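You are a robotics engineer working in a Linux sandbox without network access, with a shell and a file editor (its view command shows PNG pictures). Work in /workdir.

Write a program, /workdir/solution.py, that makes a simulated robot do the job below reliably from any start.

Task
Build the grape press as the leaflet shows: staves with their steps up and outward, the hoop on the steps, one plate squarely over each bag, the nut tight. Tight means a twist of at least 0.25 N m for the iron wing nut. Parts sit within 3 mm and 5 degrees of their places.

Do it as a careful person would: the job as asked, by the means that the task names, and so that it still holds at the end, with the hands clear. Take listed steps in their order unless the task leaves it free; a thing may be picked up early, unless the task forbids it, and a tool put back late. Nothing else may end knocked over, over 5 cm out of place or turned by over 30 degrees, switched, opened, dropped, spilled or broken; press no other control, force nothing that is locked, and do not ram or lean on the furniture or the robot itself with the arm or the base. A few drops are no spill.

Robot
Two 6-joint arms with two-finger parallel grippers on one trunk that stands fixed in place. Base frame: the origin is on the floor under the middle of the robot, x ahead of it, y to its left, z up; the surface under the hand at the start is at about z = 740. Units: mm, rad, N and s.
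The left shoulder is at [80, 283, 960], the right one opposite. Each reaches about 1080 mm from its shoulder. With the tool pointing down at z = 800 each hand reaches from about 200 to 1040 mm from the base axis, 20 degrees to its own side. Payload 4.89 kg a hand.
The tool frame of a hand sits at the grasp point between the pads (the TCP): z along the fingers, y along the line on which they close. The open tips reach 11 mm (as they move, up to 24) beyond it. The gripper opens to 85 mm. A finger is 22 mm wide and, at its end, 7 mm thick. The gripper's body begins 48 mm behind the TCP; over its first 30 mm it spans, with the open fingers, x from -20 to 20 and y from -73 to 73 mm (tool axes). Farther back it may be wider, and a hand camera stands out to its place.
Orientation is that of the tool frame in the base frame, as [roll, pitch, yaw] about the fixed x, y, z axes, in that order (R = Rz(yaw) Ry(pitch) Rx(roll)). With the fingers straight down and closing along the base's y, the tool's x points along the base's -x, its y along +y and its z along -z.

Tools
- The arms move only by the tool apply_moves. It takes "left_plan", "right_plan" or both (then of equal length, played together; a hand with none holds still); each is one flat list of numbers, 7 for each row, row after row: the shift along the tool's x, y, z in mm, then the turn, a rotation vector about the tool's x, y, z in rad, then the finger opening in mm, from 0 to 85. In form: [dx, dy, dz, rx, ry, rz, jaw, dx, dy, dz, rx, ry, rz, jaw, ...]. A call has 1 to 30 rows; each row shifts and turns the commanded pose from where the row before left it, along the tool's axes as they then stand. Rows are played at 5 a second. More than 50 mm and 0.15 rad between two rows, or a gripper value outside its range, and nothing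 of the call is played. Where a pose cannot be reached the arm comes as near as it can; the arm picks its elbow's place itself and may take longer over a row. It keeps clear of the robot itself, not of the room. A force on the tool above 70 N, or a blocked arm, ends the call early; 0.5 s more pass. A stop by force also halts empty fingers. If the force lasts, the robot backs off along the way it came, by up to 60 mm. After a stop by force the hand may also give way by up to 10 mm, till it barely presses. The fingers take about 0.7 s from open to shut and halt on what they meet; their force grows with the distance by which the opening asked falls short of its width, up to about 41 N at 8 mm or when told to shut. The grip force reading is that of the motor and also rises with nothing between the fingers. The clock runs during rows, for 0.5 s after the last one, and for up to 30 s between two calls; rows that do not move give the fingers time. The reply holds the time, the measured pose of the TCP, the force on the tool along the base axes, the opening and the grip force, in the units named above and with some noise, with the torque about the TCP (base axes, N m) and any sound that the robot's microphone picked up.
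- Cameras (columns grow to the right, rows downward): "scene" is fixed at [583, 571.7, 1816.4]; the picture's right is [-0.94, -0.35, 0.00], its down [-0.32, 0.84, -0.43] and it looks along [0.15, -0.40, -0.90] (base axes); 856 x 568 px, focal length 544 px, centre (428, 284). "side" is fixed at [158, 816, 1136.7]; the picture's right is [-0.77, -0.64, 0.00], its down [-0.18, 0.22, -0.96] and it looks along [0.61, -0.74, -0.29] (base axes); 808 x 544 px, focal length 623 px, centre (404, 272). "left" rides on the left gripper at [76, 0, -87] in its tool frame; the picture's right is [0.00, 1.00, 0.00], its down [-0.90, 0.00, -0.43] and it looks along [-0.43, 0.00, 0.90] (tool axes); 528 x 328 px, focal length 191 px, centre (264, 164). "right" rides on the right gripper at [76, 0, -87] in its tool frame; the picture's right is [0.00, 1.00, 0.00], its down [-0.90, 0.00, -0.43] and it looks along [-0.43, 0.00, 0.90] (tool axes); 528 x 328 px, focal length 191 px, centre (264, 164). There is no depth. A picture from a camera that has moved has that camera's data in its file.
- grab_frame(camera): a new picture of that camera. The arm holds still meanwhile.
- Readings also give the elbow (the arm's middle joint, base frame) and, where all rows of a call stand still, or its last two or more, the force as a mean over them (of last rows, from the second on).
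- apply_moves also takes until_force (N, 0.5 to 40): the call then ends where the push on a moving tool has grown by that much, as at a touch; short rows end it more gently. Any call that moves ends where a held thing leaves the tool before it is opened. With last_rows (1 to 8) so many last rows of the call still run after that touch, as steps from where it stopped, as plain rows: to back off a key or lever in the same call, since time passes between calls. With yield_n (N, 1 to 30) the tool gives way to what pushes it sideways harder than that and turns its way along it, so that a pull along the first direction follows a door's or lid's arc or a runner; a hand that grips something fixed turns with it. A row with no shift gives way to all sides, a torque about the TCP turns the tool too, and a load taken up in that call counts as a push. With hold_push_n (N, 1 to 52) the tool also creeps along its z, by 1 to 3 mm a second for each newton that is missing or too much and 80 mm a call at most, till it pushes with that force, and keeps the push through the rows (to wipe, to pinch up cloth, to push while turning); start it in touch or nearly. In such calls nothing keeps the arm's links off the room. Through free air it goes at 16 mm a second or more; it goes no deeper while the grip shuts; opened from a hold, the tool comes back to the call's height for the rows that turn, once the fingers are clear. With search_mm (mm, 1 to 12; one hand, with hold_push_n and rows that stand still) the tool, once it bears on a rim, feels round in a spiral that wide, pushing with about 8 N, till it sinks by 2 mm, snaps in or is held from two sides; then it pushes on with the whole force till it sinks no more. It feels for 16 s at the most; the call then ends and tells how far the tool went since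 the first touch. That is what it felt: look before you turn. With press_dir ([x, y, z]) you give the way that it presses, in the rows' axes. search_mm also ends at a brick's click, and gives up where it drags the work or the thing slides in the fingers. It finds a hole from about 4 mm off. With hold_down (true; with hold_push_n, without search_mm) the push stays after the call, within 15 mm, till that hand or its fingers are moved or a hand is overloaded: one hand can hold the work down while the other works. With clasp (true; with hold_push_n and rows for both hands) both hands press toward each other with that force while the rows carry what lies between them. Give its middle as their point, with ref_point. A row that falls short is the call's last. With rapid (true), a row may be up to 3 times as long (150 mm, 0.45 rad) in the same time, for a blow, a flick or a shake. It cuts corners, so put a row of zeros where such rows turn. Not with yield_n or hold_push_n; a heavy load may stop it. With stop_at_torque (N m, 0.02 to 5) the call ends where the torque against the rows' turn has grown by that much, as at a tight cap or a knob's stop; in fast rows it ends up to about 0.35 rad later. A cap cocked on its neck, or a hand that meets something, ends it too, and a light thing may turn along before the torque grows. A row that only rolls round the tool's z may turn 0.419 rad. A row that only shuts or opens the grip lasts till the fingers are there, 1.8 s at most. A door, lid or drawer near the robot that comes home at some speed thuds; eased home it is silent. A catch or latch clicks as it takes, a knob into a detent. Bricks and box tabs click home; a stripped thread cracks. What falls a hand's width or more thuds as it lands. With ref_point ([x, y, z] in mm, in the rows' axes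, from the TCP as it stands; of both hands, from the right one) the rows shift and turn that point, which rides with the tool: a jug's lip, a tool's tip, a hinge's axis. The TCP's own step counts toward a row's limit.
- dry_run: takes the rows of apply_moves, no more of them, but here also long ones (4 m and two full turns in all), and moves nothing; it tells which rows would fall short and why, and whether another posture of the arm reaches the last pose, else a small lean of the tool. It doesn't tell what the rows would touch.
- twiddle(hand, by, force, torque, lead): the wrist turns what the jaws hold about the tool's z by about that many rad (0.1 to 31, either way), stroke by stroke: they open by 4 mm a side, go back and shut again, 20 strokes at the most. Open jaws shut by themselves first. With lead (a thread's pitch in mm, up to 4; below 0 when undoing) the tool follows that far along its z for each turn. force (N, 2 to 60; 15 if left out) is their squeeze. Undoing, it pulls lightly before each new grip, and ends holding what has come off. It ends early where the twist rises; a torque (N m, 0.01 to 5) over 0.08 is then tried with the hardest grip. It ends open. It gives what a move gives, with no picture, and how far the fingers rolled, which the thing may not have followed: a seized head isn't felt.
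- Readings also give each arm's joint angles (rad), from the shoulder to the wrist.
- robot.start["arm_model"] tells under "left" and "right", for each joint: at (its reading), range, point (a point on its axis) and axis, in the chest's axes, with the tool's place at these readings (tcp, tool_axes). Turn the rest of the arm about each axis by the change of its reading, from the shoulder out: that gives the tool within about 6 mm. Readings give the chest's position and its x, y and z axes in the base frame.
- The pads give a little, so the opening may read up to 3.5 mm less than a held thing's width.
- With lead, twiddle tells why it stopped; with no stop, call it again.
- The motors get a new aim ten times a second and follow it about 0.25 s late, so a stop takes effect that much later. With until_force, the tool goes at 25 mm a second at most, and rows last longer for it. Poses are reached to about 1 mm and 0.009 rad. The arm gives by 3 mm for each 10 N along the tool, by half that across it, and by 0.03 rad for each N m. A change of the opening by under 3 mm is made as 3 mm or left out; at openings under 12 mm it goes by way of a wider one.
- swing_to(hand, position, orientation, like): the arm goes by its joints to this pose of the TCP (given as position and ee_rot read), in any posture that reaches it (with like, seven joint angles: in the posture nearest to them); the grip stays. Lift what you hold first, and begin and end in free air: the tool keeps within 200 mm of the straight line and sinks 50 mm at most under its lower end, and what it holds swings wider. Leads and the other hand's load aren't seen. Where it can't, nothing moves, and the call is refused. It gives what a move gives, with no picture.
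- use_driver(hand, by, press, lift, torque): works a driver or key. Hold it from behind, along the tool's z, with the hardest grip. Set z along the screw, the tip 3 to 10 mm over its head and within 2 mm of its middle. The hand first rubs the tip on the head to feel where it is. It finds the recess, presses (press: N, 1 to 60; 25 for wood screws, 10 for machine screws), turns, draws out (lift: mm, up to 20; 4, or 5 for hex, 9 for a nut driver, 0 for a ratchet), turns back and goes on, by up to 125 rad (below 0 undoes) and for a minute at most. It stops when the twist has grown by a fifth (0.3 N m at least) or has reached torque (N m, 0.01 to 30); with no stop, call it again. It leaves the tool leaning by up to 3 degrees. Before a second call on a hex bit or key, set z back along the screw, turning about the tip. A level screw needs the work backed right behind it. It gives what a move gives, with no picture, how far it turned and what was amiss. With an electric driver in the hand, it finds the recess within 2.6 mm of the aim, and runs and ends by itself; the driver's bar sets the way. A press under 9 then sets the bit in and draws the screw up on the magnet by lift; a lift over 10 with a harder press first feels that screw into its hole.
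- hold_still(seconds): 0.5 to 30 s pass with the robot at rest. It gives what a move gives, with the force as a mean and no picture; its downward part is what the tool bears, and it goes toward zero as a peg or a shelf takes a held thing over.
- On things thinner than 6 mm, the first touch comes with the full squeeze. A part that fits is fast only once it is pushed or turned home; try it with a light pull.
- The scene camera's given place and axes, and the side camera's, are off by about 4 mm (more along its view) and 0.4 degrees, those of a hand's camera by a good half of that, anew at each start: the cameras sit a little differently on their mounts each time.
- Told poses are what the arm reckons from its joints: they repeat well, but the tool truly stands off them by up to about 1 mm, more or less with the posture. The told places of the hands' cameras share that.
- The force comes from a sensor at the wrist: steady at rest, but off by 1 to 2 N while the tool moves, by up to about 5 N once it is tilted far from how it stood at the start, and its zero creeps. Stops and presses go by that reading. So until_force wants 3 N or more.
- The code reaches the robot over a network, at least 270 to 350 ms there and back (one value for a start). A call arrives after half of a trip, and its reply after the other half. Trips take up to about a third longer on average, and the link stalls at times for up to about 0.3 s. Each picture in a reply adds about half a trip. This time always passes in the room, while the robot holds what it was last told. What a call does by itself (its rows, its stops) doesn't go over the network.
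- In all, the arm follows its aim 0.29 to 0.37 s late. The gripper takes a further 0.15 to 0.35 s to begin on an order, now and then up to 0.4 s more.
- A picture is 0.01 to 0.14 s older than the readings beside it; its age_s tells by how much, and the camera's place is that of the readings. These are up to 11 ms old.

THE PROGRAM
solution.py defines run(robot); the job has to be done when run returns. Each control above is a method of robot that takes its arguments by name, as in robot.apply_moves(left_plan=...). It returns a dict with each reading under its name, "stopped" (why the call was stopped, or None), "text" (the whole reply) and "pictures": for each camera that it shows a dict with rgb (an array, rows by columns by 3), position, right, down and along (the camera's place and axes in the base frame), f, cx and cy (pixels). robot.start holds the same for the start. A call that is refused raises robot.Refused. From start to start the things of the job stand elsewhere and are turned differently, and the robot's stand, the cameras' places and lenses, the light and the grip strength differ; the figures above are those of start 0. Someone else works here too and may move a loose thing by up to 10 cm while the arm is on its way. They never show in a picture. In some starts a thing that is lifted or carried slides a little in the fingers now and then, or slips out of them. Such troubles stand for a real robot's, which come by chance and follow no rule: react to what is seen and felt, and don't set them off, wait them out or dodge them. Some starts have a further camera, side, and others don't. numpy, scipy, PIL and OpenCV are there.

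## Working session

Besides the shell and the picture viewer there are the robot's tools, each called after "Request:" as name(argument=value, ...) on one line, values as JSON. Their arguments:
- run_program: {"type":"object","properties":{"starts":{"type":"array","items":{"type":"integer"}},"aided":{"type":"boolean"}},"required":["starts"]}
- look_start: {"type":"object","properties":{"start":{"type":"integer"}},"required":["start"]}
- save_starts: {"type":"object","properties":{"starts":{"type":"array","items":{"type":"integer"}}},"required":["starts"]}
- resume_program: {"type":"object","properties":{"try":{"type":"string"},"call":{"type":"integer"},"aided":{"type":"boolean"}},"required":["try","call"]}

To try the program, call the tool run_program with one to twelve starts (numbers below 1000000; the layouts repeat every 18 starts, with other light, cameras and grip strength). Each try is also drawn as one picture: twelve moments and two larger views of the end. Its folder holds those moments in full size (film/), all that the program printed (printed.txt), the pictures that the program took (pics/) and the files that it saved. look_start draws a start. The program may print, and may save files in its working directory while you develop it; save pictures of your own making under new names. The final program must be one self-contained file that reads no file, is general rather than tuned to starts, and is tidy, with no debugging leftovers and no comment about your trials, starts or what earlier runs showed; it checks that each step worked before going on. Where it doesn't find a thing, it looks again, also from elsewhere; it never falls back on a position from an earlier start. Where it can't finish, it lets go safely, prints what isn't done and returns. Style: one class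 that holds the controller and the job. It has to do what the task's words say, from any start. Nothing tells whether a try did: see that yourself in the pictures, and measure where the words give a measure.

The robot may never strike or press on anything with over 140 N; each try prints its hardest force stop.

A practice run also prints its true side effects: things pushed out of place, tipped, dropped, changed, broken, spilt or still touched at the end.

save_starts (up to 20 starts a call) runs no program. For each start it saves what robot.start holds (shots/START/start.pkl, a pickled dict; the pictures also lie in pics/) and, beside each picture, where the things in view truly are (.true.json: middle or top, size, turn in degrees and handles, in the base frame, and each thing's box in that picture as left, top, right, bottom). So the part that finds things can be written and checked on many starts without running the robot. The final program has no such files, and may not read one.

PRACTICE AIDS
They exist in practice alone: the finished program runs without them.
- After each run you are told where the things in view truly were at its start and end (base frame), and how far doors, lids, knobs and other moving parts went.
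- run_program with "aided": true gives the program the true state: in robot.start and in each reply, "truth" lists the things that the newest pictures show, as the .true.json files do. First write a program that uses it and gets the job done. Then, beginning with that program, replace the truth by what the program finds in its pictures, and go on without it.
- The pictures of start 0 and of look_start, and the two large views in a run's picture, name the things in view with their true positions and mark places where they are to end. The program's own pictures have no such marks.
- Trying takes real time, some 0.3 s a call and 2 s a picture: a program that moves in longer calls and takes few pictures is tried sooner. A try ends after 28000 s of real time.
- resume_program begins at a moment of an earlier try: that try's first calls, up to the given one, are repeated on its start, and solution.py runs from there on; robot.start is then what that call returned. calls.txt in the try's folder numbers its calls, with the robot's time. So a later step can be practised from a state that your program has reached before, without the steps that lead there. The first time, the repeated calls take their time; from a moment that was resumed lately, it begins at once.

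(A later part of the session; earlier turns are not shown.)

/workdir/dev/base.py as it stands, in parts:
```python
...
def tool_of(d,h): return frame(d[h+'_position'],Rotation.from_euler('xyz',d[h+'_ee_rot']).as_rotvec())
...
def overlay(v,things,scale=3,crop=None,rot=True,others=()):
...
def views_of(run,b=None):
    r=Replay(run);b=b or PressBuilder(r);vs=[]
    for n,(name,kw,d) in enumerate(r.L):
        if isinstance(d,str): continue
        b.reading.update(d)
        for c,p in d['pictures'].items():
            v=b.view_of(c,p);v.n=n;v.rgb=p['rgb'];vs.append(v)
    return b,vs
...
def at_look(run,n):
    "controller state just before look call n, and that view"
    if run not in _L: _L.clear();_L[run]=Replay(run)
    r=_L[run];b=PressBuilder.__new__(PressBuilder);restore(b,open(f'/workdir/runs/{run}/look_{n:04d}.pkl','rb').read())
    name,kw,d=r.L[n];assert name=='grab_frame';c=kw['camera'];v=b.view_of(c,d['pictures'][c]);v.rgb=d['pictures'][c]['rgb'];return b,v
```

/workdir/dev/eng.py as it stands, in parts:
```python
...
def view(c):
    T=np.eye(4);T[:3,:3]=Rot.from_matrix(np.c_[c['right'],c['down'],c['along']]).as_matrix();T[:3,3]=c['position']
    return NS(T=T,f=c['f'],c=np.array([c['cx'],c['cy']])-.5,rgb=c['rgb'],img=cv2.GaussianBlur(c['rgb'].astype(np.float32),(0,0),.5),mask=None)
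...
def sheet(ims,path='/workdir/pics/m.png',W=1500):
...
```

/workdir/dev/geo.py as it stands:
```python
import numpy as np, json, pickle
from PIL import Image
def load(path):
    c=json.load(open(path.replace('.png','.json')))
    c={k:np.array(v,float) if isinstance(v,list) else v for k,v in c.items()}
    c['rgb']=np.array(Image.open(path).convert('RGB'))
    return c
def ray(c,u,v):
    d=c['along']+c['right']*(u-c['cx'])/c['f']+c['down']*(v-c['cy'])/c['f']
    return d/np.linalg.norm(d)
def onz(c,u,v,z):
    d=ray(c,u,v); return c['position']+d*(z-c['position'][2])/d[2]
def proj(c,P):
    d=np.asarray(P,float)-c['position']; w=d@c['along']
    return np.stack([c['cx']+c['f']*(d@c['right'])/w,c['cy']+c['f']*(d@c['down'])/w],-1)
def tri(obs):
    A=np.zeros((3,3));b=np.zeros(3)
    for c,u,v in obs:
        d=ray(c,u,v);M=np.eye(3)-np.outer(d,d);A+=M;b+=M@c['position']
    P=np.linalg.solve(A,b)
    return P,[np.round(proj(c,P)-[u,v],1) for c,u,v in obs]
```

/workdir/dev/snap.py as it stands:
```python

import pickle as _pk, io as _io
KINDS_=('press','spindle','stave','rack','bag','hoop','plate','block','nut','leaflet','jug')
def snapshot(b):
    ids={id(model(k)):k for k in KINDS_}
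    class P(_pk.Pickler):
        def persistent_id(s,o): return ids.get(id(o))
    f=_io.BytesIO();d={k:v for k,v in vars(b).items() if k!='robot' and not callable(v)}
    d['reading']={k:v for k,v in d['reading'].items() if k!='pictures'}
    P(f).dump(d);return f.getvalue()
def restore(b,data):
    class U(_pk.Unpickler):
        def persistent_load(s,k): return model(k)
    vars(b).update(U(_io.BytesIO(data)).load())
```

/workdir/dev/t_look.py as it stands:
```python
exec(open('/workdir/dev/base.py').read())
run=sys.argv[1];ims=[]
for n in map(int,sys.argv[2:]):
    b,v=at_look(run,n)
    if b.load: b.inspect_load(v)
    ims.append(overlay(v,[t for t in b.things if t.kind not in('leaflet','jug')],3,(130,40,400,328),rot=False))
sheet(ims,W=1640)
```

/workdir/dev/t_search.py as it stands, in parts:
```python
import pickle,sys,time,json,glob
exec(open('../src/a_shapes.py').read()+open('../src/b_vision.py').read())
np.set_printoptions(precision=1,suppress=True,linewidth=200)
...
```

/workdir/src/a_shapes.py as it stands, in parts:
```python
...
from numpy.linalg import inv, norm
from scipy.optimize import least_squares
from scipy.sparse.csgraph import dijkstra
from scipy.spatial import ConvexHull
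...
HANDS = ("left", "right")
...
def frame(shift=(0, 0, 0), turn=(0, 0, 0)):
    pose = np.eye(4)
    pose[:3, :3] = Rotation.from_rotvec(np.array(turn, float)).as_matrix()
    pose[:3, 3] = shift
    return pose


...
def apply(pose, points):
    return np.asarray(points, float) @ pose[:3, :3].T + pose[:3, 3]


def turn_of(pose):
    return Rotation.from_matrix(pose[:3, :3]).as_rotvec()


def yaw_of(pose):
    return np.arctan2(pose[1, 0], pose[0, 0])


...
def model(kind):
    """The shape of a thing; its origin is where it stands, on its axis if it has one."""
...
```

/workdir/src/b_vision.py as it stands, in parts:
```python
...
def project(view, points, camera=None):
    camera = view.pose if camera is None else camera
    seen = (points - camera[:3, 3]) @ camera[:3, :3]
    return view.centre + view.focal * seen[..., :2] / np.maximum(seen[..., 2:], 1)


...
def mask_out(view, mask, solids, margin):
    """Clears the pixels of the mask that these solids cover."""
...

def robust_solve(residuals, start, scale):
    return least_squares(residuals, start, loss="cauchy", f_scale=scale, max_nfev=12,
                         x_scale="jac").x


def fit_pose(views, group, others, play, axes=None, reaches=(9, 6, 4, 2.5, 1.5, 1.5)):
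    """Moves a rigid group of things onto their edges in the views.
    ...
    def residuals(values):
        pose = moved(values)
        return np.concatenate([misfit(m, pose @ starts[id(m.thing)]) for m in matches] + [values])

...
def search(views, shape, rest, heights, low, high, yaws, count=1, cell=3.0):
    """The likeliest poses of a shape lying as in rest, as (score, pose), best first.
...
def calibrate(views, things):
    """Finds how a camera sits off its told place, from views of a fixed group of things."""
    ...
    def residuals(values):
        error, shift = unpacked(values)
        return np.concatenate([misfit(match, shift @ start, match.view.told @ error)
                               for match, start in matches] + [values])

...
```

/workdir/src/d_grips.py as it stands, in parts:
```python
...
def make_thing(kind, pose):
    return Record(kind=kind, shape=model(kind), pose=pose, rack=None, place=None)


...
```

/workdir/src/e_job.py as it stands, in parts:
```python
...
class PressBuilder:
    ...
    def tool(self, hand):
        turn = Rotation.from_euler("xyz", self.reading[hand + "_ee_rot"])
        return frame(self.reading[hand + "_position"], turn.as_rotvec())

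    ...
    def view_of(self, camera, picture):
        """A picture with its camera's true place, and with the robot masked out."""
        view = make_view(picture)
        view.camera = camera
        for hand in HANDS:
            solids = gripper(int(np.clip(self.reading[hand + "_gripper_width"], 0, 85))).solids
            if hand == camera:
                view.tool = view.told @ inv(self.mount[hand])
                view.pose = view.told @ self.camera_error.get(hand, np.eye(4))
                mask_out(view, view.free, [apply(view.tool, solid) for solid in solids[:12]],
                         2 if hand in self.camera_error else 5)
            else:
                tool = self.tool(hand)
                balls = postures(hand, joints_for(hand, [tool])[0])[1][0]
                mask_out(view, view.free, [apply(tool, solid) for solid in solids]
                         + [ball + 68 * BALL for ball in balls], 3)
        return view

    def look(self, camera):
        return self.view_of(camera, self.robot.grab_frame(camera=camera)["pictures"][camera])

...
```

```bash
cd /workdir; grep -E '^RES|real time|Error' runs/010_start0/printed.txt | cut -c1-220; sed -n 1,8p runs/010_start0/printed.txt | cut -c1-420
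```

```text
RES plain 0 0 | foot [-0.25 -0.33 17.59] rot [-0.06  0.23 -0.19]  | foot [-0.54 -0.25 -0.31] rot [-0.06  0.23 -0.19] F [-0.49 -0.28  6.5 ] T [0.02 0.17 0.07]
RES plain 1 0 | foot [ 0.19 -0.24 16.69] rot [-0.06  0.23 -0.19]  | foot [-0.32 -0.31 -0.12] rot [-0.11  0.46 -0.19] F [-3.1  0.   7.9] T [-0.03  0.29  0.05]
RES plain -1 0 | foot [-0.68 -0.11 17.19] rot [-0.11  0.23 -0.24]  | foot [-1.11 -0.15 -0.21] rot [-0.11  0.11 -0.24] F [-0.19  0.46  7.1 ] T [-0.15  0.17  0.01]
RES plain 2 0 | foot [ 1.92  0.33 17.19] rot [-0.11  0.23 -0.24]  | foot [ 0.04 -0.13 -0.22] rot [-0.11  0.52 -0.24] F [-3.45 -0.52  6.5 ] T [-0.05  0.34  0.07]
RES plain -2 0 | foot [-2.41 -0.27 17.09] rot [-0.06  0.23 -0.24]  | foot [-1.54  0.2  -0.3 ] rot [-0.06  0.05 -0.24] F [-0.59 -0.67  6.9 ] T [-0.02 -0.09  0.04]
RES plain 3 0 | foot [ 1.67  0.29 17.49] rot [-0.06  0.23 -0.24]  | foot [ 2.18  0.24 12.89] rot [-0.06  0.29 -0.19] F [0.46 0.19 1.2 ] T [-0.03  0.27  0.03]
RES plain -3 0 | foot [-1.58 -0.21 17.82] rot [ 0.   -0.3   0.27]  | foot [-1.42 -0.37 -0.57] rot [ 0.   -0.47  0.27] F [0.18 0.68 4.4 ] T [-0.11 -0.09  0.02]
RES plain 0 1 | foot [ 0.49  0.97 18.01] rot [ 0.   -0.24  0.27]  | foot [-0.25  0.01 -0.5 ] rot [-0.06 -0.01  0.16] F [-2.18  0.38  5.4 ] T [-0.29  0.32  0.01]
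RES plain 0 -1 | foot [ 0.57 -0.68 17.62] rot [ 0.   -0.3   0.27]  | foot [-0.17 -0.76 -0.5 ] rot [-0.    0.05  0.27] F [-2.27  0.81  4.9 ] T [-0.1   0.36  0.  ]
RES plain 0 2 | foot [ 1.23  2.56 17.72] rot [ 0.   -0.3   0.27]  | foot [ 1.47  2.31 14.52] rot [ 0.   -0.35  0.27] F [0.83 0.4  1.5 ] T [0.   0.08 0.04]
RES plain 0 -2 | foot [-1.01 -2.09 17.59] rot [-0.11  0.23 -0.19]  | foot [-1.24 -0.58 -0.61] rot [ 0.34  0.23 -0.19] F [-0.16  3.67  5.9 ] T [0.08 0.13 0.05]
RES plain 0 3 | foot [-1.44  2.58 17.69] rot [-0.06  0.23 -0.24]  | foot [-1.31  2.39 14.69] rot [ 0.    0.11 -0.24] F [-0.05  1.36  0.5 ] T [-0.19  0.04  0.02]
RES plain 0 -3 | foot [-0.2  -2.91 17.49] rot [-0.12  0.23  0.27]  | foot [-0.54 -0.75 -0.71] rot [0.29 0.23 0.27] F [-1.26  3.03  6.3 ] T [0.13 0.02 0.03]
RES yield 0 0 | foot [ 0.82  0.53 17.5 ] rot [0.11 0.06 0.27]  | foot [-0.52 -0.03 -0.61] rot [-0.    0.23  0.27] F [-1.58  1.05  5.4 ] T [-0.19  0.06  0.03]
RES yield 1 0 | foot [ 0.57  0.55 17.88] rot [-0.    0.34  0.27]  | foot [-0.53 -0.13 -0.53] rot [-0.23  0.86  0.21] F [-1.94  0.11  5.5 ] T [-0.08  0.27  0.02]
RES yield -1 0 | foot [-1.14 -0.37 18.07] rot [-0.17  0.63  0.16]  | foot [-1.23 -0.29 -0.42] rot [-0.17  0.52  0.16] F [ 0.1  -0.03  5.2 ] T [-0.01  0.04  0.04]
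RES yield 2 0 | foot [ 1.14  0.05 18.37] rot [-0.17  0.63  0.16]  | foot [-0.35 -0.   -0.44] rot [-0.12  0.92  0.1 ] F [-1.2   0.94  4.1 ] T [-0.14  0.1   0.02]
RES yield -2 0 | foot [-3.73  0.39 18.06] rot [-0.17  0.92  0.21]  | foot [-4.15  0.19 14.36] rot [-0.06  0.92  0.21] F [0.91 0.69 1.7 ] T [-0.08  0.1   0.05]
RES yield 3 0 | foot [ 3.48  0.03 17.51] rot [-0.06 -0.18  0.22]  | foot [ 0.31 -0.14 -0.12] rot [-0.06  0.4   0.1 ] F [-0.27 -0.24  3.9 ] T [0.03 0.15 0.03]
RES yield -3 0 | foot [-6.15  0.46 19.08] rot [-0.06  0.4   0.1 ]  | foot [-6.25  0.48 14.28] rot [-0.06  0.4   0.1 ] F [0.28 1.06 1.1 ] T [-0.15  0.01  0.04]
RES yield 0 1 | foot [-0.06  1.22 17.4 ] rot [ 0.   -0.07  0.04]  | foot [-0.48  0.2  -0.4 ] rot [-0.11 -0.07  0.04] F [-0.82 -1.13  5.2 ] T [-0.1   0.06  0.03]
RES yield 0 -1 | foot [-0.21 -1.41 17.89] rot [-0.11  0.11  0.1 ]  | foot [-0.49 -0.71 -0.41] rot [-0.    0.11  0.1 ] F [-1.63  1.26  5.3 ] T [ 0.01 -0.04  0.03]
RES yield 0 2 | foot [-0.03  1.86 17.49] rot [-0.17  0.11  0.1 ]  | foot [-0.31  0.07 -0.4 ] rot [-0.57  0.11  0.1 ] F [-1.27 -0.49  4.3 ] T [-0.12 -0.02  0.02]
RES yield 0 -2 | foot [-0.   -3.02 18.4 ] rot [-0.57  0.11  0.1 ]  | foot [-0.18 -4.09 14.31] rot [-0.8   0.06 -0.01] F [0.35 0.53 0.3 ] T [-0.05 -0.05  0.06]
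RES yield 0 3 | foot [ 0.11  3.26 17.69] rot [ 0.11  0.11 -0.01]  | foot [ 0.18  2.96 14.6 ] rot [ 0.23  0.06 -0.01] F [0.98 0.57 1.1 ] T [-0.08 -0.03  0.03]
RES yield 0 -3 | foot [-0.28 -2.43 17.59] rot [ 0.11  0.11 -0.01]  | foot [-0.27 -0.68 -0.4 ] rot [ 0.63  0.11 -0.01] F [0.8  1.44 1.4 ] T [-0.08  0.01  0.04]
real time 183 cpu 1
#1 t228 r n2 [821.9  18.4 906. ] F [0.5, 0.7, -0.2] w 8.0 41.1   
#2 t230 r n3 [821.6  18.4 888.1] F [-0.4, -0.4, 6.5] w 8.0 40.9 {'until_force': 15}  
RES plain 0 0 | foot [-0.25 -0.33 17.59] rot [-0.06  0.23 -0.19]  | foot [-0.54 -0.25 -0.31] rot [-0.06  0.23 -0.19] F [-0.49 -0.28  6.5 ] T [0.02 0.17 0.07]
#3 t232 r n3 [821.6  18.3 905.4] F [0.5, 0.4, -0.6] w 8.0 41.0   
#4 t233 r n2 [822.3  18.6 905.1] F [0.9, 0.1, -0.4] w 8.0 40.3   
#5 t235 r n3 [822.2  18.6 888.3] F [-3.0, -0.8, 7.9] w 8.0 40.7 {'until_force': 15}  
RES plain 1 0 | foot [ 0.19 -0.24 16.69] rot [-0.06  0.23 -0.19]  | foot [-0.32 -0.31 -0.12] rot [-0.11  0.46 -0.19] F [-3.1  0.   7.9] T [-0.03  0.29  0.05]
#6 t237 r n3 [822.4  19.  906. ] F [0.2, 0.3, -0.2] w 8.0 41.0   
```

```bash
cd /workdir && cut -c1-150 runs/009_start2/printed.txt | grep -v '^ *$' | sed -n '/STEP stave/,/Traceback/p'; cd dev; sed -i 's/(130,40,400,328)/CROP/; s/^run=sys.argv\[1\]/CROP=eval(os.environ.get("CROP","(130,40,400,328)"));run=sys.argv[1]/; s/\],3,CROP/],float(os.environ.get("SC",3)),CROP/' t_look.py; CROP="(210,110,320,290)" SC=5 python t_look.py 009_start2 67 75 79
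```

```text
==== STEP stave after call 63
MOVE stave right [738.83 -41.82 746.  ] [723.01  78.74 785.  ] w 8 grip [ -3.    -0.   103.75] [ 0.  0. -1.] cam [-0. -1. -0.] cost 0.58 True
#64 t167 l n8 [576.3  85.6 975.8] F [0.1, 0.1, -0.8] w 52.4 0.0   
#65 t171 l n18 [ 430.   479.5 1111.3] F [0.8, -0.2, -0.9] w 52.4 0.0   
#66 t176 r n20 [744.  -42.8 899.6] F [-0.4, -0.4, 0.4] w 22.8 0.0   
#67 grab_frame right
confirm stave 0.85 85 [0.49 0.  ]
#68 t178 r n2 [744.4 -42.9 891.8] F [-0.3, 0.1, 0.7] w 22.8 0.0   
#69 t181 r n4 [744.4 -43.  850.2] F [0.0, 0.1, 1.3] w 22.8 0.0 {'until_force': 8}  
#70 t183 r n1 [744.4 -43.1 850.2] F [-0.1, 0.0, 1.1] w 8.0 41.3   left_mean force: [0.84, -0.5, -0.65] | right_mean force: [-0.04, -0.09, 1.31]
#71 t185 r n5 [744.3 -42.3 875.2] F [-0.3, 0.0, -0.5] w 8.0 40.3   
#72 t187 r n5 [744.5 -42.3 945.5] F [0.7, 0.3, -0.3] w 8.0 41.0   
#73 t194 r n30 [723.5  78.  914.1] F [0.2, -0.6, -0.4] w 8.0 40.9   
#74 t196 r n2 [722.9  80.1 913.9] F [-0.1, -1.3, 0.1] w 8.0 40.4   
#75 grab_frame right
inspect stave 0.83 79 [ 3.51 -0.96 -4.65] [ 0.08 -0.45 -0.  ]
press 0.64 256 [0.2  0.34]
#76 t198 r n2 [723.5  84.  906.9] F [-0.6, -0.5, 0.3] w 8.0 41.2   
#77 t200 r n3 [722.9  84.4 900.6] F [0.0, 0.3, -0.5] w 8.0 40.3 {'until_force': 6} stopped in row 2 (right hand): the force on the tool changed by as 
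seat height 16.07
#78 t201 r n2 [721.6  85.5 909. ] F [-0.3, -0.4, -0.1] w 8.0 41.0   
#79 grab_frame right
inspect stave 0.8 80 [-0.01  0.02  0.06] [-0.33 -0.01  0.03]
press 0.64 260 [0.18 0.36]
#80 t203 r n2 [721.4  85.4 906.4] F [-0.4, 0.9, 0.4] w 8.0 41.1   
#81 t205 r n3 [721.2  84.6 889. ] F [-0.1, -1.4, 2.0] w 8.0 40.5 {'until_force': 6} stopped in row 3 (right hand): the force on the tool changed by as
seat height 4.41
#82 t207 r n3 [721.4  85.3 908.8] F [0.1, -0.4, -0.5] w 8.0 41.0   
#83 grab_frame right
inspect stave 0.79 80 [ 0.01  0.01 -0.26] [0.01 0.06 0.01]
press 0.65 260 [0.03 0.11]
#84 t209 r n2 [721.2  85.2 906.8] F [0.1, -0.2, -0.3] w 8.0 40.8   
#85 t211 r n3 [721.2  84.5 889.3] F [-0.7, -0.5, 2.8] w 8.0 40.7 {'until_force': 6} stopped in row 3 (right hand): the force on the tool changed by as
seat height 4.97
#86 t212 r n3 [721.2  85.4 908.5] F [-0.3, 0.1, -0.7] w 8.0 40.4   
Traceback (most recent call last):
inspect stave 0.83 79 [ 3.51 -0.96 -4.65] [ 0.08 -0.45 -0.  ]
inspect stave 0.8 80 [-0.01  0.02  0.06] [-0.33 -0.01  0.03]
```

View /workdir/pics/m.png

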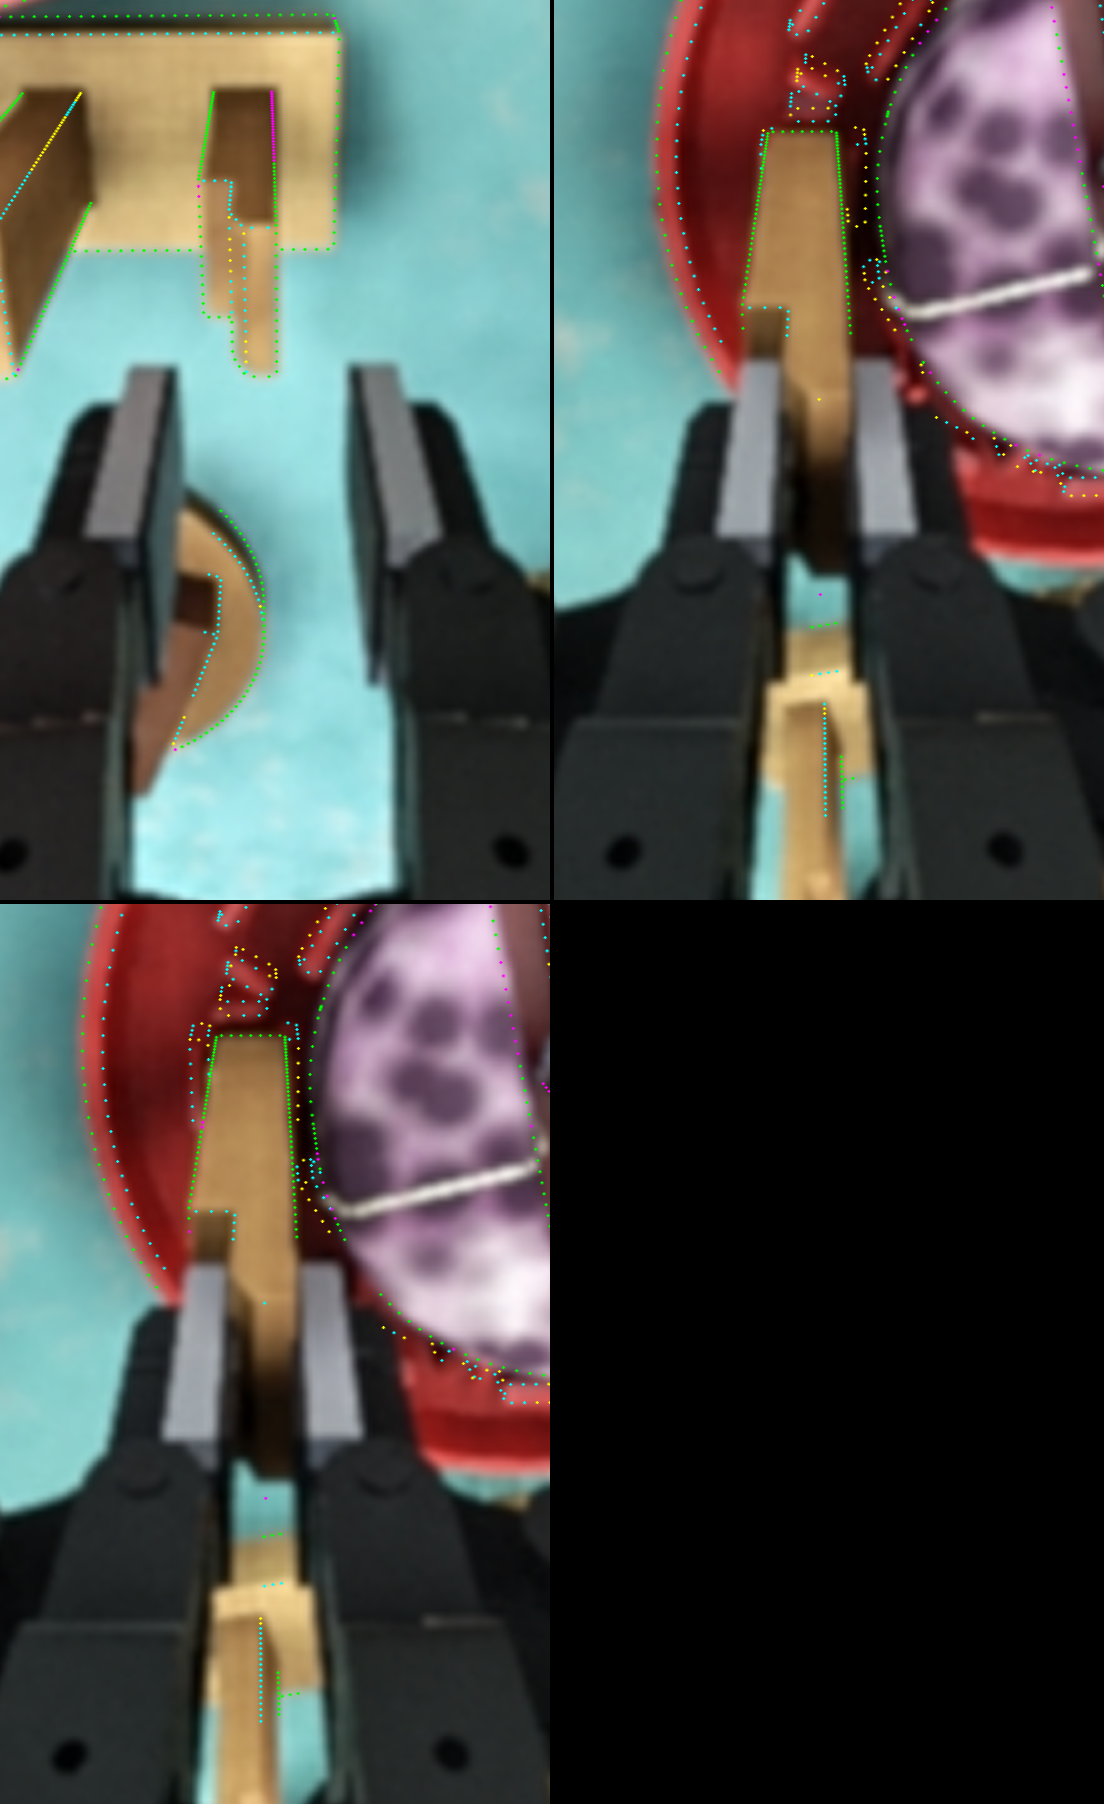

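```bash
cd /workdir/dev && cat > t_x.py <<'EOF'
exec(open('/workdir/dev/base.py').read())
def pp(n,p): print(n,p[:3,3],np.degrees(turn_of(p)))
for run,ns in (('009_start2',(75,79,83)),('009_start0',(73,89,93,97))):
  for n in ns:
    b,v=at_look(run,n);L=b.load
    print(run,n);pp(' offset vs nominal (tool frame, at pads)',inv(frame((0,0,15)))@L.offset@L.grip@frame((0,0,15)))
    pp(' tool vs aim',inv(b.aim['right'])@b.tool('right'));pp(' view.tool vs tool',inv(b.tool('right'))@v.tool)
    pp(' tool vs nominal goal',inv(L.goal@L.grip)@b.tool('right'))
    T=v.tool@inv(L.grip)
    print('  nominal px foot,step',project(v,apply(T,[(0,-14.2,0),(4,-14.2,78),(-3,-14.2,93),(-3,14.2,100)])).round(1).tolist())
EOF
python t_x.py; grep -A3 'STEP stave' ../runs/009_start2/printed.txt | head; python - <<'EOF'
import pickle
L=pickle.load(open('/workdir/runs/009_start2/log.pkl','rb'))
for n in range(66,87):
    name,kw,d=L[n]
    if name=='apply_moves': print(n,d['right_position'],d['right_ee_rot'],d['right_force'],d['right_wrist_torque'],d['right_gripper_width'])
print(L[73][2]['text'])
EOF
```

```text
009_start2 75
 offset vs nominal (tool frame, at pads) [1.99 0.32 0.43] [ 0.21  0.29 -0.02]
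 tool vs aim [ 0.63 -2.17 -0.72] [0.12 0.06 0.16]
 view.tool vs tool [ 0.45  1.11 -0.24] [-0.08  0.05 -0.  ]
 tool vs nominal goal [ -1.28  -2.55 -25.15] [-0.09 -0.23  0.18]
  nominal px foot,step [[260.3, 139.5], [253.2, 175.2], [263.5, 187.0], [263.6, 230.1]]
009_start2 79
 offset vs nominal (tool frame, at pads) [ 5.5  -0.64 -4.21] [ 0.28 -0.16 -0.03]
 tool vs aim [-0.25 -0.36 -0.47] [0.02 0.12 0.04]
 view.tool vs tool [0.51 1.4  0.25] [-0.09  0.05  0.09]
 tool vs nominal goal [ -6.16   0.11 -20.25] [-0.26  0.29  0.07]
  nominal px foot,step [[260.3, 139.5], [253.2, 175.2], [263.5, 187.0], [263.6, 230.1]]
009_start2 83
 offset vs nominal (tool frame, at pads) [ 5.5  -0.65 -4.14] [-0.05 -0.17 -0.  ]
 tool vs aim [ 0.01 -0.33 -0.2 ] [0.16 0.17 0.07]
 view.tool vs tool [0.82 1.4  0.17] [-0.07 -0.06  0.07]
 tool vs nominal goal [ -5.92   0.25 -20.05] [0.21 0.34 0.07]
  nominal px foot,step [[260.3, 139.5], [253.2, 175.2], [263.5, 187.0], [263.6, 230.1]]
009_start0 73
 offset vs nominal (tool frame, at pads) [ 0.86 -0.59 -1.65] [-0.38 -0.   -0.02]
 tool vs aim [ 0.5  -0.56  2.8 ] [-0.06  0.12  0.29]
 view.tool vs tool [-0.87 -0.7  -0.12] [-0.01  0.1  -0.08]
 tool vs nominal goal [ -0.35   0.1  -19.55] [0.32 0.12 0.31]
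  nominal px foot,step [[260.8, 137.0], [253.3, 171.7], [263.4, 183.2], [263.4, 226.4]]
009_start0 89
 offset vs nominal (tool frame, at pads) [-0.14 -0.04 -0.35] [-0.02 -0.11  0.01]
 tool vs aim [ 0.21 -0.16  1.  ] [-0.23  0.06  0.19]
 view.tool vs tool [-0.63 -0.98  0.36] [-0.    0.11  0.01]
 tool vs nominal goal [  0.32  -0.12 -22.65] [-0.21  0.17  0.17]
  nominal px foot,step [[260.8, 137.0], [253.3, 171.7], [263.4, 183.2], [263.4, 226.4]]
009_start0 93
 offset vs nominal (tool frame, at pads) [-0.99 -0.09  0.11] [-0.86 -0.58 -0.03]
 tool vs aim [ 0.38 -0.05  0.48] [ 0.2  -0.17  0.09]
 view.tool vs tool [-0.4  -0.92  0.4 ] [-0.06  0.14 -0.  ]
 tool vs nominal goal [  0.95   0.25 -23.65] [1.06 0.4  0.11]
  nominal px foot,step [[260.8, 137.0], [253.3, 171.7], [263.4, 183.2], [263.4, 226.4]]
009_start0 97
 offset vs nominal (tool frame, at pads) [-1.26 -0.23  0.72] [-0.84  0.53 -0.09]
 tool vs aim [ 0.66 -0.35  0.85] [0.05 0.01 0.02]
 view.tool vs tool [-0.47 -1.15  0.47] [-0.01  0.19  0.01]
 tool vs nominal goal [  1.85  -0.02 -23.85] [ 0.89 -0.51  0.12]
  nominal px foot,step [[260.8, 137.0], [253.3, 171.7], [263.4, 183.2], [263.4, 226.4]]
==== STEP stave after call 63
MOVE stave right [738.83 -41.82 746.  ] [723.01  78.74 785.  ] w 8 grip [ -3.    -0.   103.75] [ 0.  0. -1.] cam [-0. -1. -0.] cost 0.58 True
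#64 t167 l n8 [576.3  85.6 975.8] F [0.1, 0.1, -0.8] w 52.4 0.0   
#65 t171 l n18 [ 430.   479.5 1111.3] F [0.8, -0.2, -0.9] w 52.4 0.0   
66 [744.0, -42.8, 899.6] [3.138, 0.005, 1.68] [-0.4, -0.4, 0.4] [0.05, -0.05, 0.0] 22.8
68 [744.4, -42.9, 891.8] [3.138, 0.005, 1.683] [-0.3, 0.1, 0.7] [-0.01, -0.03, 0.01] 22.8
69 [744.4, -43.0, 850.2] [3.138, 0.005, 1.683] [0.0, 0.1, 1.3] [-0.01, 0.0, 0.02] 22.8
70 [744.4, -43.1, 850.2] [3.138, 0.005, 1.683] [-0.1, 0.0, 1.1] [-0.01, 0.01, 0.02] 8.0
71 [744.3, -42.3, 875.2] [3.138, 0.005, 1.683] [-0.3, 0.0, -0.5] [-0.01, -0.04, 0.0] 8.0
72 [744.5, -42.3, 945.5] [-3.14, 0.002, 1.682] [0.7, 0.3, -0.3] [-0.06, 0.1, -0.01] 8.0
73 [723.5, 78.0, 914.1] [3.14, 0.003, -1.883] [0.2, -0.6, -0.4] [0.08, 0.01, 0.01] 8.0
74 [722.9, 80.1, 913.9] [3.14, 0.004, -1.836] [-0.1, -1.3, 0.1] [0.17, -0.02, 0.0] 8.0
76 [723.5, 84.0, 906.9] [3.142, -0.005, -1.836] [-0.6, -0.5, 0.3] [0.06, -0.1, 0.01] 8.0
77 [722.9, 84.4, 900.6] [3.135, -0.005, -1.834] [0.0, 0.3, -0.5] [-0.03, 0.03, -0.01] 8.0
78 [721.6, 85.5, 909.0] [3.137, -0.005, -1.834] [-0.3, -0.4, -0.1] [0.06, -0.04, 0.0] 8.0
80 [721.4, 85.4, 906.4] [-3.138, -0.006, -1.834] [-0.4, 0.9, 0.4] [-0.12, -0.06, 0.01] 8.0
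81 [721.2, 84.6, 889.0] [-3.138, -0.006, -1.834] [-0.1, -1.4, 2.0] [0.09, -0.01, 0.02] 8.0
82 [721.4, 85.3, 908.8] [-3.138, -0.006, -1.834] [0.1, -0.4, -0.5] [0.04, 0.01, 0.0] 8.0
84 [721.2, 85.2, 906.8] [-3.138, -0.006, -1.834] [0.1, -0.2, -0.3] [0.03, 0.02, 0.0] 8.0
85 [721.2, 84.5, 889.3] [-3.136, -0.006, -1.834] [-0.7, -0.5, 2.8] [-0.02, -0.07, 0.01] 8.0
86 [721.2, 85.4, 908.5] [3.136, 0.0, -1.834] [-0.3, 0.1, -0.7] [-0.02, -0.04, -0.01] 8.0
t: 194.4
left_position: [430.0, 479.4, 1111.3]
left_ee_rot: [3.14, 0.0, -3.141]
left_force: [0.7, -0.4, -0.4]
left_wrist_torque: [0.06, 0.1, 0.0]
left_gripper_width: 52.4
left_grasp_force: 0.0
left_joint angles: [-0.524, -0.34, 0.0, 1.93, 1.59, 1.573, -0.524]
left_elbow: [-58.9, 343.1, 1361.1]
right_position: [723.5, 78.0, 914.1]
right_ee_rot: [3.14, 0.003, -1.883]
right_force: [0.2, -0.6, -0.4]
right_wrist_torque: [0.08, 0.01, 0.01]
right_gripper_width: 8.0
right_grasp_force: 40.9
right_joint angles: [0.48, 0.899, 0.0, 0.848, 1.747, 1.567, -0.778]
right_elbow: [352.0, -260.0, 1224.7]
right joints allow a turn about the tool's z of: [3.84, -2.269]
chest position: [-0.0, 0.0, 959.9]
chest axes: [[1.0, 0.0, 0.0], [0.0, 1.0, 0.0], [0.0, 0.0, 1.0]]
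```

```bash
cd /workdir/dev && cat > t_x.py <<'EOF'
exec(open('/workdir/dev/base.py').read())
for run in ('009_start2','009_start0'):
    b,vs=views_of(run);L=pickle.load(open(f'/workdir/runs/{run}/log.pkl','rb'))
    for h in HANDS:
        for v in vs:
            if v.camera==h:
                T=tool_of(L[max(v.n-1,0)][2],h);m=inv(T)@v.told
                d=v.told[:3,3]-apply(T,(75.6,0,-87.3))
                print(run,h,v.n,T[:3,3].round(),'yaw',round(np.degrees(yaw_of(T))),'mount',m[:3,3],turn_of(m@inv(b.mount[h]))*1000,'base d',d,L[v.n][2]['pictures'][h].get('age_s'))
EOF
python t_x.py; cat ../shots/2/pics/*right.json | tr -d ' \n'; echo;  cat ../shots/2/pics/*right.true.json | tr -d ' \n' | cut -c1-600
```

```text
009_start2 left 0 [ 525.  448. 1071.] yaw 180 mount [ 75.73   0.21 -87.25] [ 0. -0.  0.] base d [-0.13  0.21 -0.05] 0.033
009_start2 left 3 [ 596.  543. 1110.] yaw -180 mount [ 75.9    0.23 -87.1 ] [-0.99 -1.21  1.01] base d [-0.3   0.23 -0.2 ] 0.023
009_start2 left 5 [ 647.  302. 1110.] yaw -180 mount [ 76.     0.53 -87.3 ] [-0.29 -0.67  0.9 ] base d [-0.4   0.53  0.  ] 0.019
009_start2 left 7 [597. 112. 975.] yaw -123 mount [ 75.22   0.6  -87.4 ] [-2.4   0.25  1.68] base d [-0.3   0.65  0.1 ] 0.041
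009_start2 left 9 [597. 112. 976.] yaw 83 mount [ 75.77  -0.12 -86.9 ] [ 0.48 -2.81  0.12] base d [-0.1   0.19 -0.4 ] 0.038
009_start2 left 11 [597. 112. 976.] yaw 11 mount [ 75.48  -0.37 -87.4 ] [-2.23 -2.31  0.36] base d [-0.18  0.34  0.1 ] 0.025
009_start2 left 14 [597. 113. 891.] yaw 163 mount [ 75.84  -0.03 -87.15] [-0.52 -0.32  0.85] base d [-0.24  0.04 -0.15] 0.045
009_start2 left 49 [487. 164. 831.] yaw -92 mount [ 75.13   0.24 -87.09] [-2.2  -1.79  0.  ] base d [-0.22  0.42 -0.31] 0.038
009_start2 left 58 [610.  75. 852.] yaw 91 mount [ 75.99  -0.24 -86.91] [-0.25 -2.46  2.1 ] base d [-0.24  0.46 -0.3 ] 0.024
009_start2 left 63 [610.  63. 876.] yaw 90 mount [ 75.89  -0.09 -86.69] [-0.35 -2.66  1.53] base d [-0.08  0.42 -0.52] 0.05
009_start2 right 0 [ 549. -111. 1067.] yaw 180 mount [ 76.1   -1.08 -87.1 ] [-0. -0. -0.] base d [-0.5  -1.08 -0.2 ] 0.046
009_start2 right 17 [ 598. -318. 1110.] yaw 180 mount [ 76.4   -1.28 -87.1 ] [-0.33 -0.09  0.24] base d [-0.8  -1.28 -0.2 ] 0.054
009_start2 right 19 [ 648.  -78. 1110.] yaw 180 mount [ 76.4   -0.98 -87.  ] [ 0.03  0.09 -0.  ] base d [-0.8  -0.98 -0.3 ] 0.027
009_start2 right 21 [597. 112. 975.] yaw 123 mount [ 75.05  -1.01 -87.4 ] [-0.16  0.64 -0.4 ] base d [-0.55 -1.01  0.1 ] 0.032
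009_start2 right 23 [597. 112. 975.] yaw -82 mount [ 76.79   0.64 -87.  ] [-2.34 -1.71  1.22] base d [-0.47 -1.26 -0.3 ] 0.045
009_start2 right 25 [597. 112. 975.] yaw -11 mount [ 75.3    1.3  -87.15] [ 0.09 -0.67  1.48] base d [-0.54 -1.23 -0.15] 0.033
009_start2 right 28 [597. 112. 891.] yaw -163 mount [ 76.78  -0.69 -87.1 ] [-0.5   0.15  1.06] base d [-0.92 -1.01 -0.2 ] 0.039
009_start2 right 32 [ 511. -286.  827.] yaw 102 mount [ 74.99  -0.66 -87.56] [ 1.05 -1.36  0.25] base d [-0.51 -0.79 -0.01] 0.028
009_start2 right 41 [689.  69. 851.] yaw 90 mount [ 74.65  -0.33 -87.72] [1.9  0.07 1.68] base d [-0.33 -1.04 -0.01] 0.05
009_start2 right 46 [689.  47. 872.] yaw 90 mount [ 75.11  -0.51 -87.58] [ 0.43 -0.64  0.76] base d [-0.51 -0.56  0.06] 0.035
009_start2 right 67 [744. -43. 900.] yaw 96 mount [ 74.71  -0.6  -87.28] [ 0.37 -0.28 -1.44] base d [-0.5  -0.95 -0.02] 0.056
009_start2 right 75 [723.  80. 914.] yaw -105 mount [ 76.47  -0.1  -87.41] [-1.44  0.88 -0.03] base d [-0.13 -0.87  0.1 ] 0.028
009_start2 right 79 [722.  86. 909.] yaw -105 mount [ 76.53   0.3  -86.92] [-1.56  0.92  1.58] base d [-0.53 -0.82 -0.38] 0.04
009_start2 right 83 [721.  85. 909.] yaw -105 mount [ 77.02   0.31 -86.84] [-1.2  -1.13  1.3 ] base d [-0.66 -1.29 -0.45] 0.047
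009_start0 left 0 [ 570.  357. 1145.] yaw -180 mount [ 75.5   -0.12 -87.4 ] [-0.  0. -0.] base d [ 0.1  -0.12  0.1 ] 0.086
009_start0 left 3 [ 689.  431. 1110.] yaw -180 mount [ 75.2   -0.32 -87.5 ] [-0.64  0.09  0.06] base d [ 0.4  -0.32  0.2 ] 0.087
009_start0 left 5 [ 740.  191. 1110.] yaw -180 mount [ 75.4   -0.12 -87.5 ] [-0.02 -0.04 -0.12] base d [ 0.2  -0.12  0.2 ] 0.081
009_start0 left 7 [690.   0. 975.] yaw -123 mount [ 75.62  -0.24 -87.45] [-0.52  2.01  0.23] base d [ 0.2  -0.14  0.15] 0.091
009_start0 left 9 [690.   1. 975.] yaw 83 mount [ 75.72   0.36 -87.23] [-3.54 -0.77 -0.63] base d [ 0.37  0.08 -0.07] 0.095
009_start0 left 11 [690.   1. 975.] yaw 11 mount [ 76.02   0.   -87.2 ] [-4.5   1.79 -0.5 ] base d [ 0.41  0.08 -0.1 ] 0.103
009_start0 left 14 [690.   1. 890.] yaw 163 mount [ 75.31   0.1  -87.3 ] [-1.22 -0.34 -0.24] base d [0.31 0.   0.  ] 0.096
009_start0 left 47 [580. 256. 829.] yaw 81 mount [ 75.62   0.06 -87.11] [-4.12 -0.48  0.13] base d [ 0.08  0.08 -0.17] 0.105
009_start0 left 56 [712. -30. 854.] yaw 90 mount [ 75.36   0.02 -87.55] [-4.64 -1.53  1.22] base d [ 0.02 -0.32  0.13] 0.098
009_start0 left 61 [714. -52. 874.] yaw 94 mount [ 75.72   0.16 -87.01] [-2.86 -0.41 -1.19] base d [ 0.15  0.24 -0.21] 0.101
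009_start0 right 0 [ 620. -210. 1085.] yaw 180 mount [ 75.5    0.62 -87.3 ] [ 0. -0.  0.] base d [0.1  0.62 0.  ] 0.095
009_start0 right 17 [ 690. -429. 1110.] yaw 180 mount [ 75.48   1.11 -87.15] [ 1.71 -1.87  0.22] base d [ 0.13  1.11 -0.15] 0.09
009_start0 right 19 [ 740. -189. 1110.] yaw 180 mount [ 75.3    0.82 -87.5 ] [-0.38  0.22  0.24] base d [0.3  0.82 0.2 ] 0.112
009_start0 right 21 [690.   1. 975.] yaw 123 mount [ 76.35   0.63 -87.4 ] [-2.18 -2.09 -0.41] base d [0.13 0.98 0.1 ] 0.098
009_start0 right 23 [690.   1. 975.] yaw -83 mount [ 74.93  -0.42 -87.3 ] [-1.54  1.79 -0.19] base d [0.33 0.72 0.  ] 0.099
009_start0 right 25 [690.   1. 976.] yaw -11 mount [ 75.72  -0.98 -87.43] [-2.34  1.61 -0.24] base d [0.3  0.94 0.13] 0.095
009_start0 right 28 [690.   1. 890.] yaw -163 mount [ 75.11   0.93 -87.3 ] [ 1.76  0.02 -0.58] base d [0.19 1.03 0.  ] 0.097
009_start0 right 32 [ 650. -458.  822.] yaw 84 mount [ 76.6   -0.   -86.41] [-2.33 -0.68 -1.3 ] base d [ 0.13  1.33 -0.13] 0.107
009_start0 right 39 [791. -28. 850.] yaw 90 mount [ 76.37   0.25 -86.79] [-2.14 -0.62 -0.41] base d [0.25 0.92 0.04] 0.082
009_start0 right 44 [791. -54. 869.] yaw 90 mount [ 76.67   0.01 -86.46] [-1.69 -1.38 -0.38] base d [ 0.02  1.36 -0.09] 0.081
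009_start0 right 65 [ 777. -128.  899.] yaw 116 mount [ 76.21   0.94 -87.11] [-2.74 -1.94  0.01] base d [ 0.57  0.97 -0.2 ] 0.102
009_start0 right 73 [822. -19. 908.] yaw -105 mount [ 74.49  -0.2  -87.55] [-0.25  1.67 -1.31] base d [0.49 1.02 0.25] 0.105
009_start0 right 78 [823. -18. 937.] yaw -105 mount [ 74.93  -0.2  -87.13] [-0.29  2.35  0.54] base d [ 0.36  0.6  -0.17] 0.106
009_start0 right 81 [ 818. -107.  900.] yaw 116 mount [ 76.11   0.7  -87.35] [-2.11 -2.6  -0.89] base d [0.4  0.77 0.05] 0.086
009_start0 right 89 [822.  18. 911.] yaw -75 mount [ 74.71  -0.36 -87.08] [-0.01  1.86  0.11] base d [ 0.12  0.95 -0.23] 0.09
009_start0 right 93 [822.  18. 912.] yaw -75 mount [ 74.89  -0.4  -87.09] [-1.1   2.44 -0.02] base d [ 0.21  0.79 -0.21] 0.102
009_start0 right 97 [822.  17. 913.] yaw -75 mount [ 74.74  -0.53 -87.08] [-0.17  3.28  0.2 ] base d [ 0.29  0.97 -0.21] 0.092
{"position":[473.2,-111.8,1154.1],"right":[0.0002,1.0,0.0013],"down":[0.9029,-0.0006,0.4299],"along":[0.4299,0.0011,-0.9029],"f":191.3,"cx":264.0,"cy":164.0,"age_s":0.046}
{"time_s":0.0,"things":[{"name":"stave","centre":[554.0,306.0,796.0],"size":[14.0,29.0,100.0],"yaw":177.0,"tilt":0,"foot_top_z":[746.0,846.0],"box":[457,112,521,131]},{"name":"stave","centre":[600.0,304.0,796.0],"size":[14.0,29.0,100.0],"yaw":177.0,"tilt":0,"foot_top_z":[746.0,846.0],"box":[447,134,505,156]},{"name":"stave","centre":[646.0,302.0,796.0],"size":[14.0,29.0,100.0],"yaw":177.0,"tilt":0,"foot_top_z":[746.0,846.0],"box":[437,154,491,179]},{"name":"stave","centre":[692.0,300.0,796.0],"size":[14.0,29.0,100.0],"yaw":177.0,"tilt":0,"foot_top_z":[746.0,846.0],"box":[429,172,478,199]},{"na
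```

```bash
cd /workdir && python - <<'EOF'
import re
p='src/b_vision.py';s=open(p).read()
s=s.replace('''def robust_solve(residuals, start, scale):
    return least_squares(residuals, start, loss="cauchy", f_scale=scale, max_nfev=12,
                         x_scale="jac").x
''','''def robust_solve(residuals, values, scale):
    """Values, expected to be about 1 at most, that bring most residuals within the scale."""
    here, unit = residuals(values), np.eye(len(values))
    slopes = np.column_stack([residuals(values + 0.01 * way) - here for way in unit]) / 0.01
    change = np.zeros(len(values))
    for _ in range(8):
        weighted = slopes.T / (1 + ((here + slopes @ change) / scale) ** 2)
        change = -np.linalg.solve(weighted @ slopes + unit, weighted @ here + values)
    return values + change
''')
s=s.replace("for m in matches] + [values])","for m in matches])")
s=s.replace("for match, start in matches] + [values])","for match, start in matches])")
open(p,'w').write(s)
p='src/a_shapes.py';s=open(p).read()
s=s.replace("from scipy.optimize import least_squares\n","")
open(p,'w').write(s)
p='src/e_job.py';s=open(p).read()
s=s.replace('''            if hand == camera:
                view.tool = view.told @ inv(self.mount[hand])
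                view.pose = view.told @ self.camera_error.get(hand, np.eye(4))
                mask_out(view, view.free, [apply(view.tool, solid) for solid in solids[:12]],
                         2 if hand in self.camera_error else 5)
            else:
                tool = self.tool(hand)
''','''            tool = self.tool(hand)
            if hand == camera:
                view.tool, view.told = tool, tool @ self.mount[hand]
                view.pose = view.told @ self.camera_error.get(hand, np.eye(4))
                mask_out(view, view.free, [apply(tool, solid) for solid in solids[:12]],
                         2 if hand in self.camera_error else 5)
            else:
''')
open(p,'w').write(s)
EOF
cd dev; rm -f cache_*; cat > t_cal.py <<'EOF'
exec(open('base.py').read())
ims=[];keep=[]
for run in sorted(glob.glob('../runs/00[789]_*')):
    run=run[8:];b,vs=views_of(run)
    t0=time.time();vs=[v for v in vs if v.n<=34]
    sc,pose0=search(vs[:4],model('press'),np.eye(4),[44],(450,-350),(1050,350),[0])[0]
    for h in HANDS:
        hv=[v for v in vs if v.camera==h][1:7]
        sc,pose=search(hv,model('press'),np.eye(4),[44],pose0[:2,3]-150,pose0[:2,3]+150,[0])[0]
        th=[make_thing('press',pose),make_thing('spindle',pose)]
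        e=calibrate(hv,th)
        sh=fit_pose(hv,th[:1],th[1:],[0]*6,reaches=[1.5])
        per=[]
        for v in hv:
            t2=[make_thing(t.kind,t.pose) for t in th]
            fit_pose([v],t2[:1],t2[1:],(3,3,3,0,0,.02),axes=th[0].pose,reaches=(2.5,1.5,1.5));per.append((t2[0].pose-th[0].pose)[:3,3].round(1).tolist())
        print(run,h,f'{sc:.2f}',pose0[:2,3],pose[:2,3],th[0].pose[:2,3],f'{np.degrees(yaw_of(th[0].pose)):.2f}',e[:3,3],turn_of(e)*1000,np.round(sh,2),np.abs(per).max(1),f'{time.time()-t0:.1f}')
        if run=='009_start0' and h=='left': ims+=[overlay(hv[k],th,4,True,rot=False) for k in (4,5)]
sheet(ims,W=2200)
EOF
python t_cal.py
```

```text
007_start0 left 0.54 [750.   1.] [747.   7.] [749.68  -0.12] -0.03 [-0.97 -0.2   0.7 ] [0.94 1.51 4.23] [   0.75 1037.74] [0.2 0.5 0.2 0.1 0.1 0.1] 2.1
007_start0 right 0.60 [750.   1.] [753.   7.] [750.17  -0.98] -0.16 [ 0.    0.88 -3.26] [ 0.23 -3.33  1.58] [   0.73 1038.92] [0.2 0.3 0.1 0.1 0.1 0.1] 3.9
008_start1 left 0.50 [798. 100.] [810.  82.] [804.33  98.41] -0.37 [ 0.67 -0.23 -2.16] [-3.15 -5.4  -7.36] [   0.52 1036.97] [5.2 5.2 2.9 3.8 1.  0.8] 1.9
008_start1 right 0.53 [798. 100.] [804. 112.] [800.37 100.48] 0.14 [ 0.43  2.86 -1.75] [-0.91  2.1  -4.27] [   0.73 1042.11] [0.6 1.5 0.3 0.3 0.2 0.1] 3.8
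008_start11 left 0.54 [816. -71.] [810. -65.] [800.39 -50.32] -0.16 [-1.65  0.34  0.61] [-1.44  2.82  2.14] [   0.77 1064.09] [0.2 0.8 0.6 0.8 0.5 0.8] 1.9
008_start11 right 0.57 [816. -71.] [801. -53.] [799.   -50.21] 0.06 [ 0.09 -0.82 -0.96] [ 1.33 -2.46  3.64] [   0.8  1046.64] [1.1 0.5 0.2 0.1 0.1 0.2] 3.9
008_start13 left 0.51 [651.  46.] [663.  28.] [659.31  33.07] -0.98 [ -4.72   4.2  -16.29] [-2.97  8.47 -0.87] [   0.39 1036.15] [5.8 5.  2.7 1.  1.5 1.3] 1.9
008_start13 right 0.52 [651.  46.] [660.  67.] [649.78  49.6 ] -0.03 [ 1.89  1.1  -2.66] [-0.5  -1.22 -4.49] [   0.82 1038.93] [0.5 0.4 0.2 0.2 0.2 0.4] 3.7
008_start16 left 0.55 [651.   1.] [648.   7.] [649.99  -0.01] -0.03 [-1.37  0.91 -1.66] [ 0.03 -0.94  5.35] [   0.65 1035.94] [0.6 0.3 0.3 0.  0.1 0.2] 1.9
008_start16 right 0.61 [651.   1.] [654.   4.] [650.14  -0.21] 0.02 [-0.98 -2.1  -3.4 ] [ 0.14  0.5  -2.81] [   0.83 1042.24] [0.1 0.3 0.1 0.2 0.1 0.1] 3.7
008_start2 left 0.57 [657. 112.] [651. 103.] [649.99  99.37] -0.03 [-0.63  0.94 -1.78] [-0.6  -1.21 -2.14] [   0.76 1051.07] [0.2 0.6 0.4 0.1 0.1 0. ] 2.0
008_start2 right 0.59 [657. 112.] [654. 103.] [649.92  99.63] 0.01 [ 1.94 -0.17 -2.98] [0.24 2.62 5.7 ] [   0.69 1047.33] [0.5 0.8 0.1 0.2 0.1 0. ] 3.9
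008_start5 left 0.49 [657.   4.] [660. -23.] [657.37 -18.77] -1.37 [ -6.73   4.76 -17.64] [-4.11 11.67  3.47] [   0.4  1045.85] [9.6 3.8 1.  0.6 1.1 0.4] 2.0
008_start5 right 0.50 [657.   4.] [660.  22.] [652.87   7.85] -0.37 [ 3.41  2.37 -7.56] [  0.89 -10.15  -7.05] [   0.51 1050.21] [6.5 8.6 2.9 2.3 0.7 0.8] 3.9
008_start6 left 0.51 [651.  49.] [663.  31.] [656.1   38.65] -1.33 [-3.79  3.54 -8.4 ] [-6.11 10.43  0.85] [   0.41 1043.58] [10.2  6.7  2.3  2.1  3.4  0.7] 2.0
008_start6 right 0.55 [651.  49.] [660.  49.] [649.17  49.97] 0.11 [ 0.61 -3.03  0.78] [ 0.47 -2.32  0.18] [   0.76 1035.46] [0.5 0.5 0.2 0.3 0.3 0.3] 3.7
008_start9 left 0.52 [705. -98.] [696. -92.] [ 699.86 -100.44] -0.05 [-0.32  3.14  2.73] [ 3.92  0.73 -0.01] [   0.83 1044.32] [0.2 0.2 0.3 0.2 0.2 0.3] 1.9
008_start9 right 0.54 [705. -98.] [711. -80.] [702.46 -94.27] -0.19 [-0.95 -2.13  0.94] [-4.75 -3.36  3.21] [   0.45 1044.14] [2.5 3.1 3.  1.1 1.9 1.6] 3.6
009_start0 left 0.54 [750.   1.] [747.   4.] [749.7   -0.29] -0.05 [-0.91 -0.08  0.57] [1.71 1.4  3.79] [   0.76 1037.63] [0.2 0.5 0.  0.2 0.  0.1] 1.9
009_start0 right 0.59 [750.   1.] [753.   7.] [750.19  -0.89] -0.13 [-0.12  0.87 -3.24] [-0.09 -2.73  1.27] [   0.74 1042.81] [0.5 0.6 0.2 0.3 0.1 0.2] 3.6
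009_start2 left 0.57 [657. 112.] [651. 103.] [650.13  99.65] -0.03 [-0.31  0.82 -1.77] [-0.72 -2.37 -3.23] [   0.77 1048.98] [0.1 0.4 0.2 0.1 0.1 0.2] 1.8
009_start2 right 0.59 [657. 112.] [654. 103.] [649.92  99.57] 0.02 [ 2.05 -0.5  -2.98] [-0.42  2.33  5.45] [   0.7  1048.49] [0.5 0.9 0.1 0.1 0.3 0.2] 3.6
```

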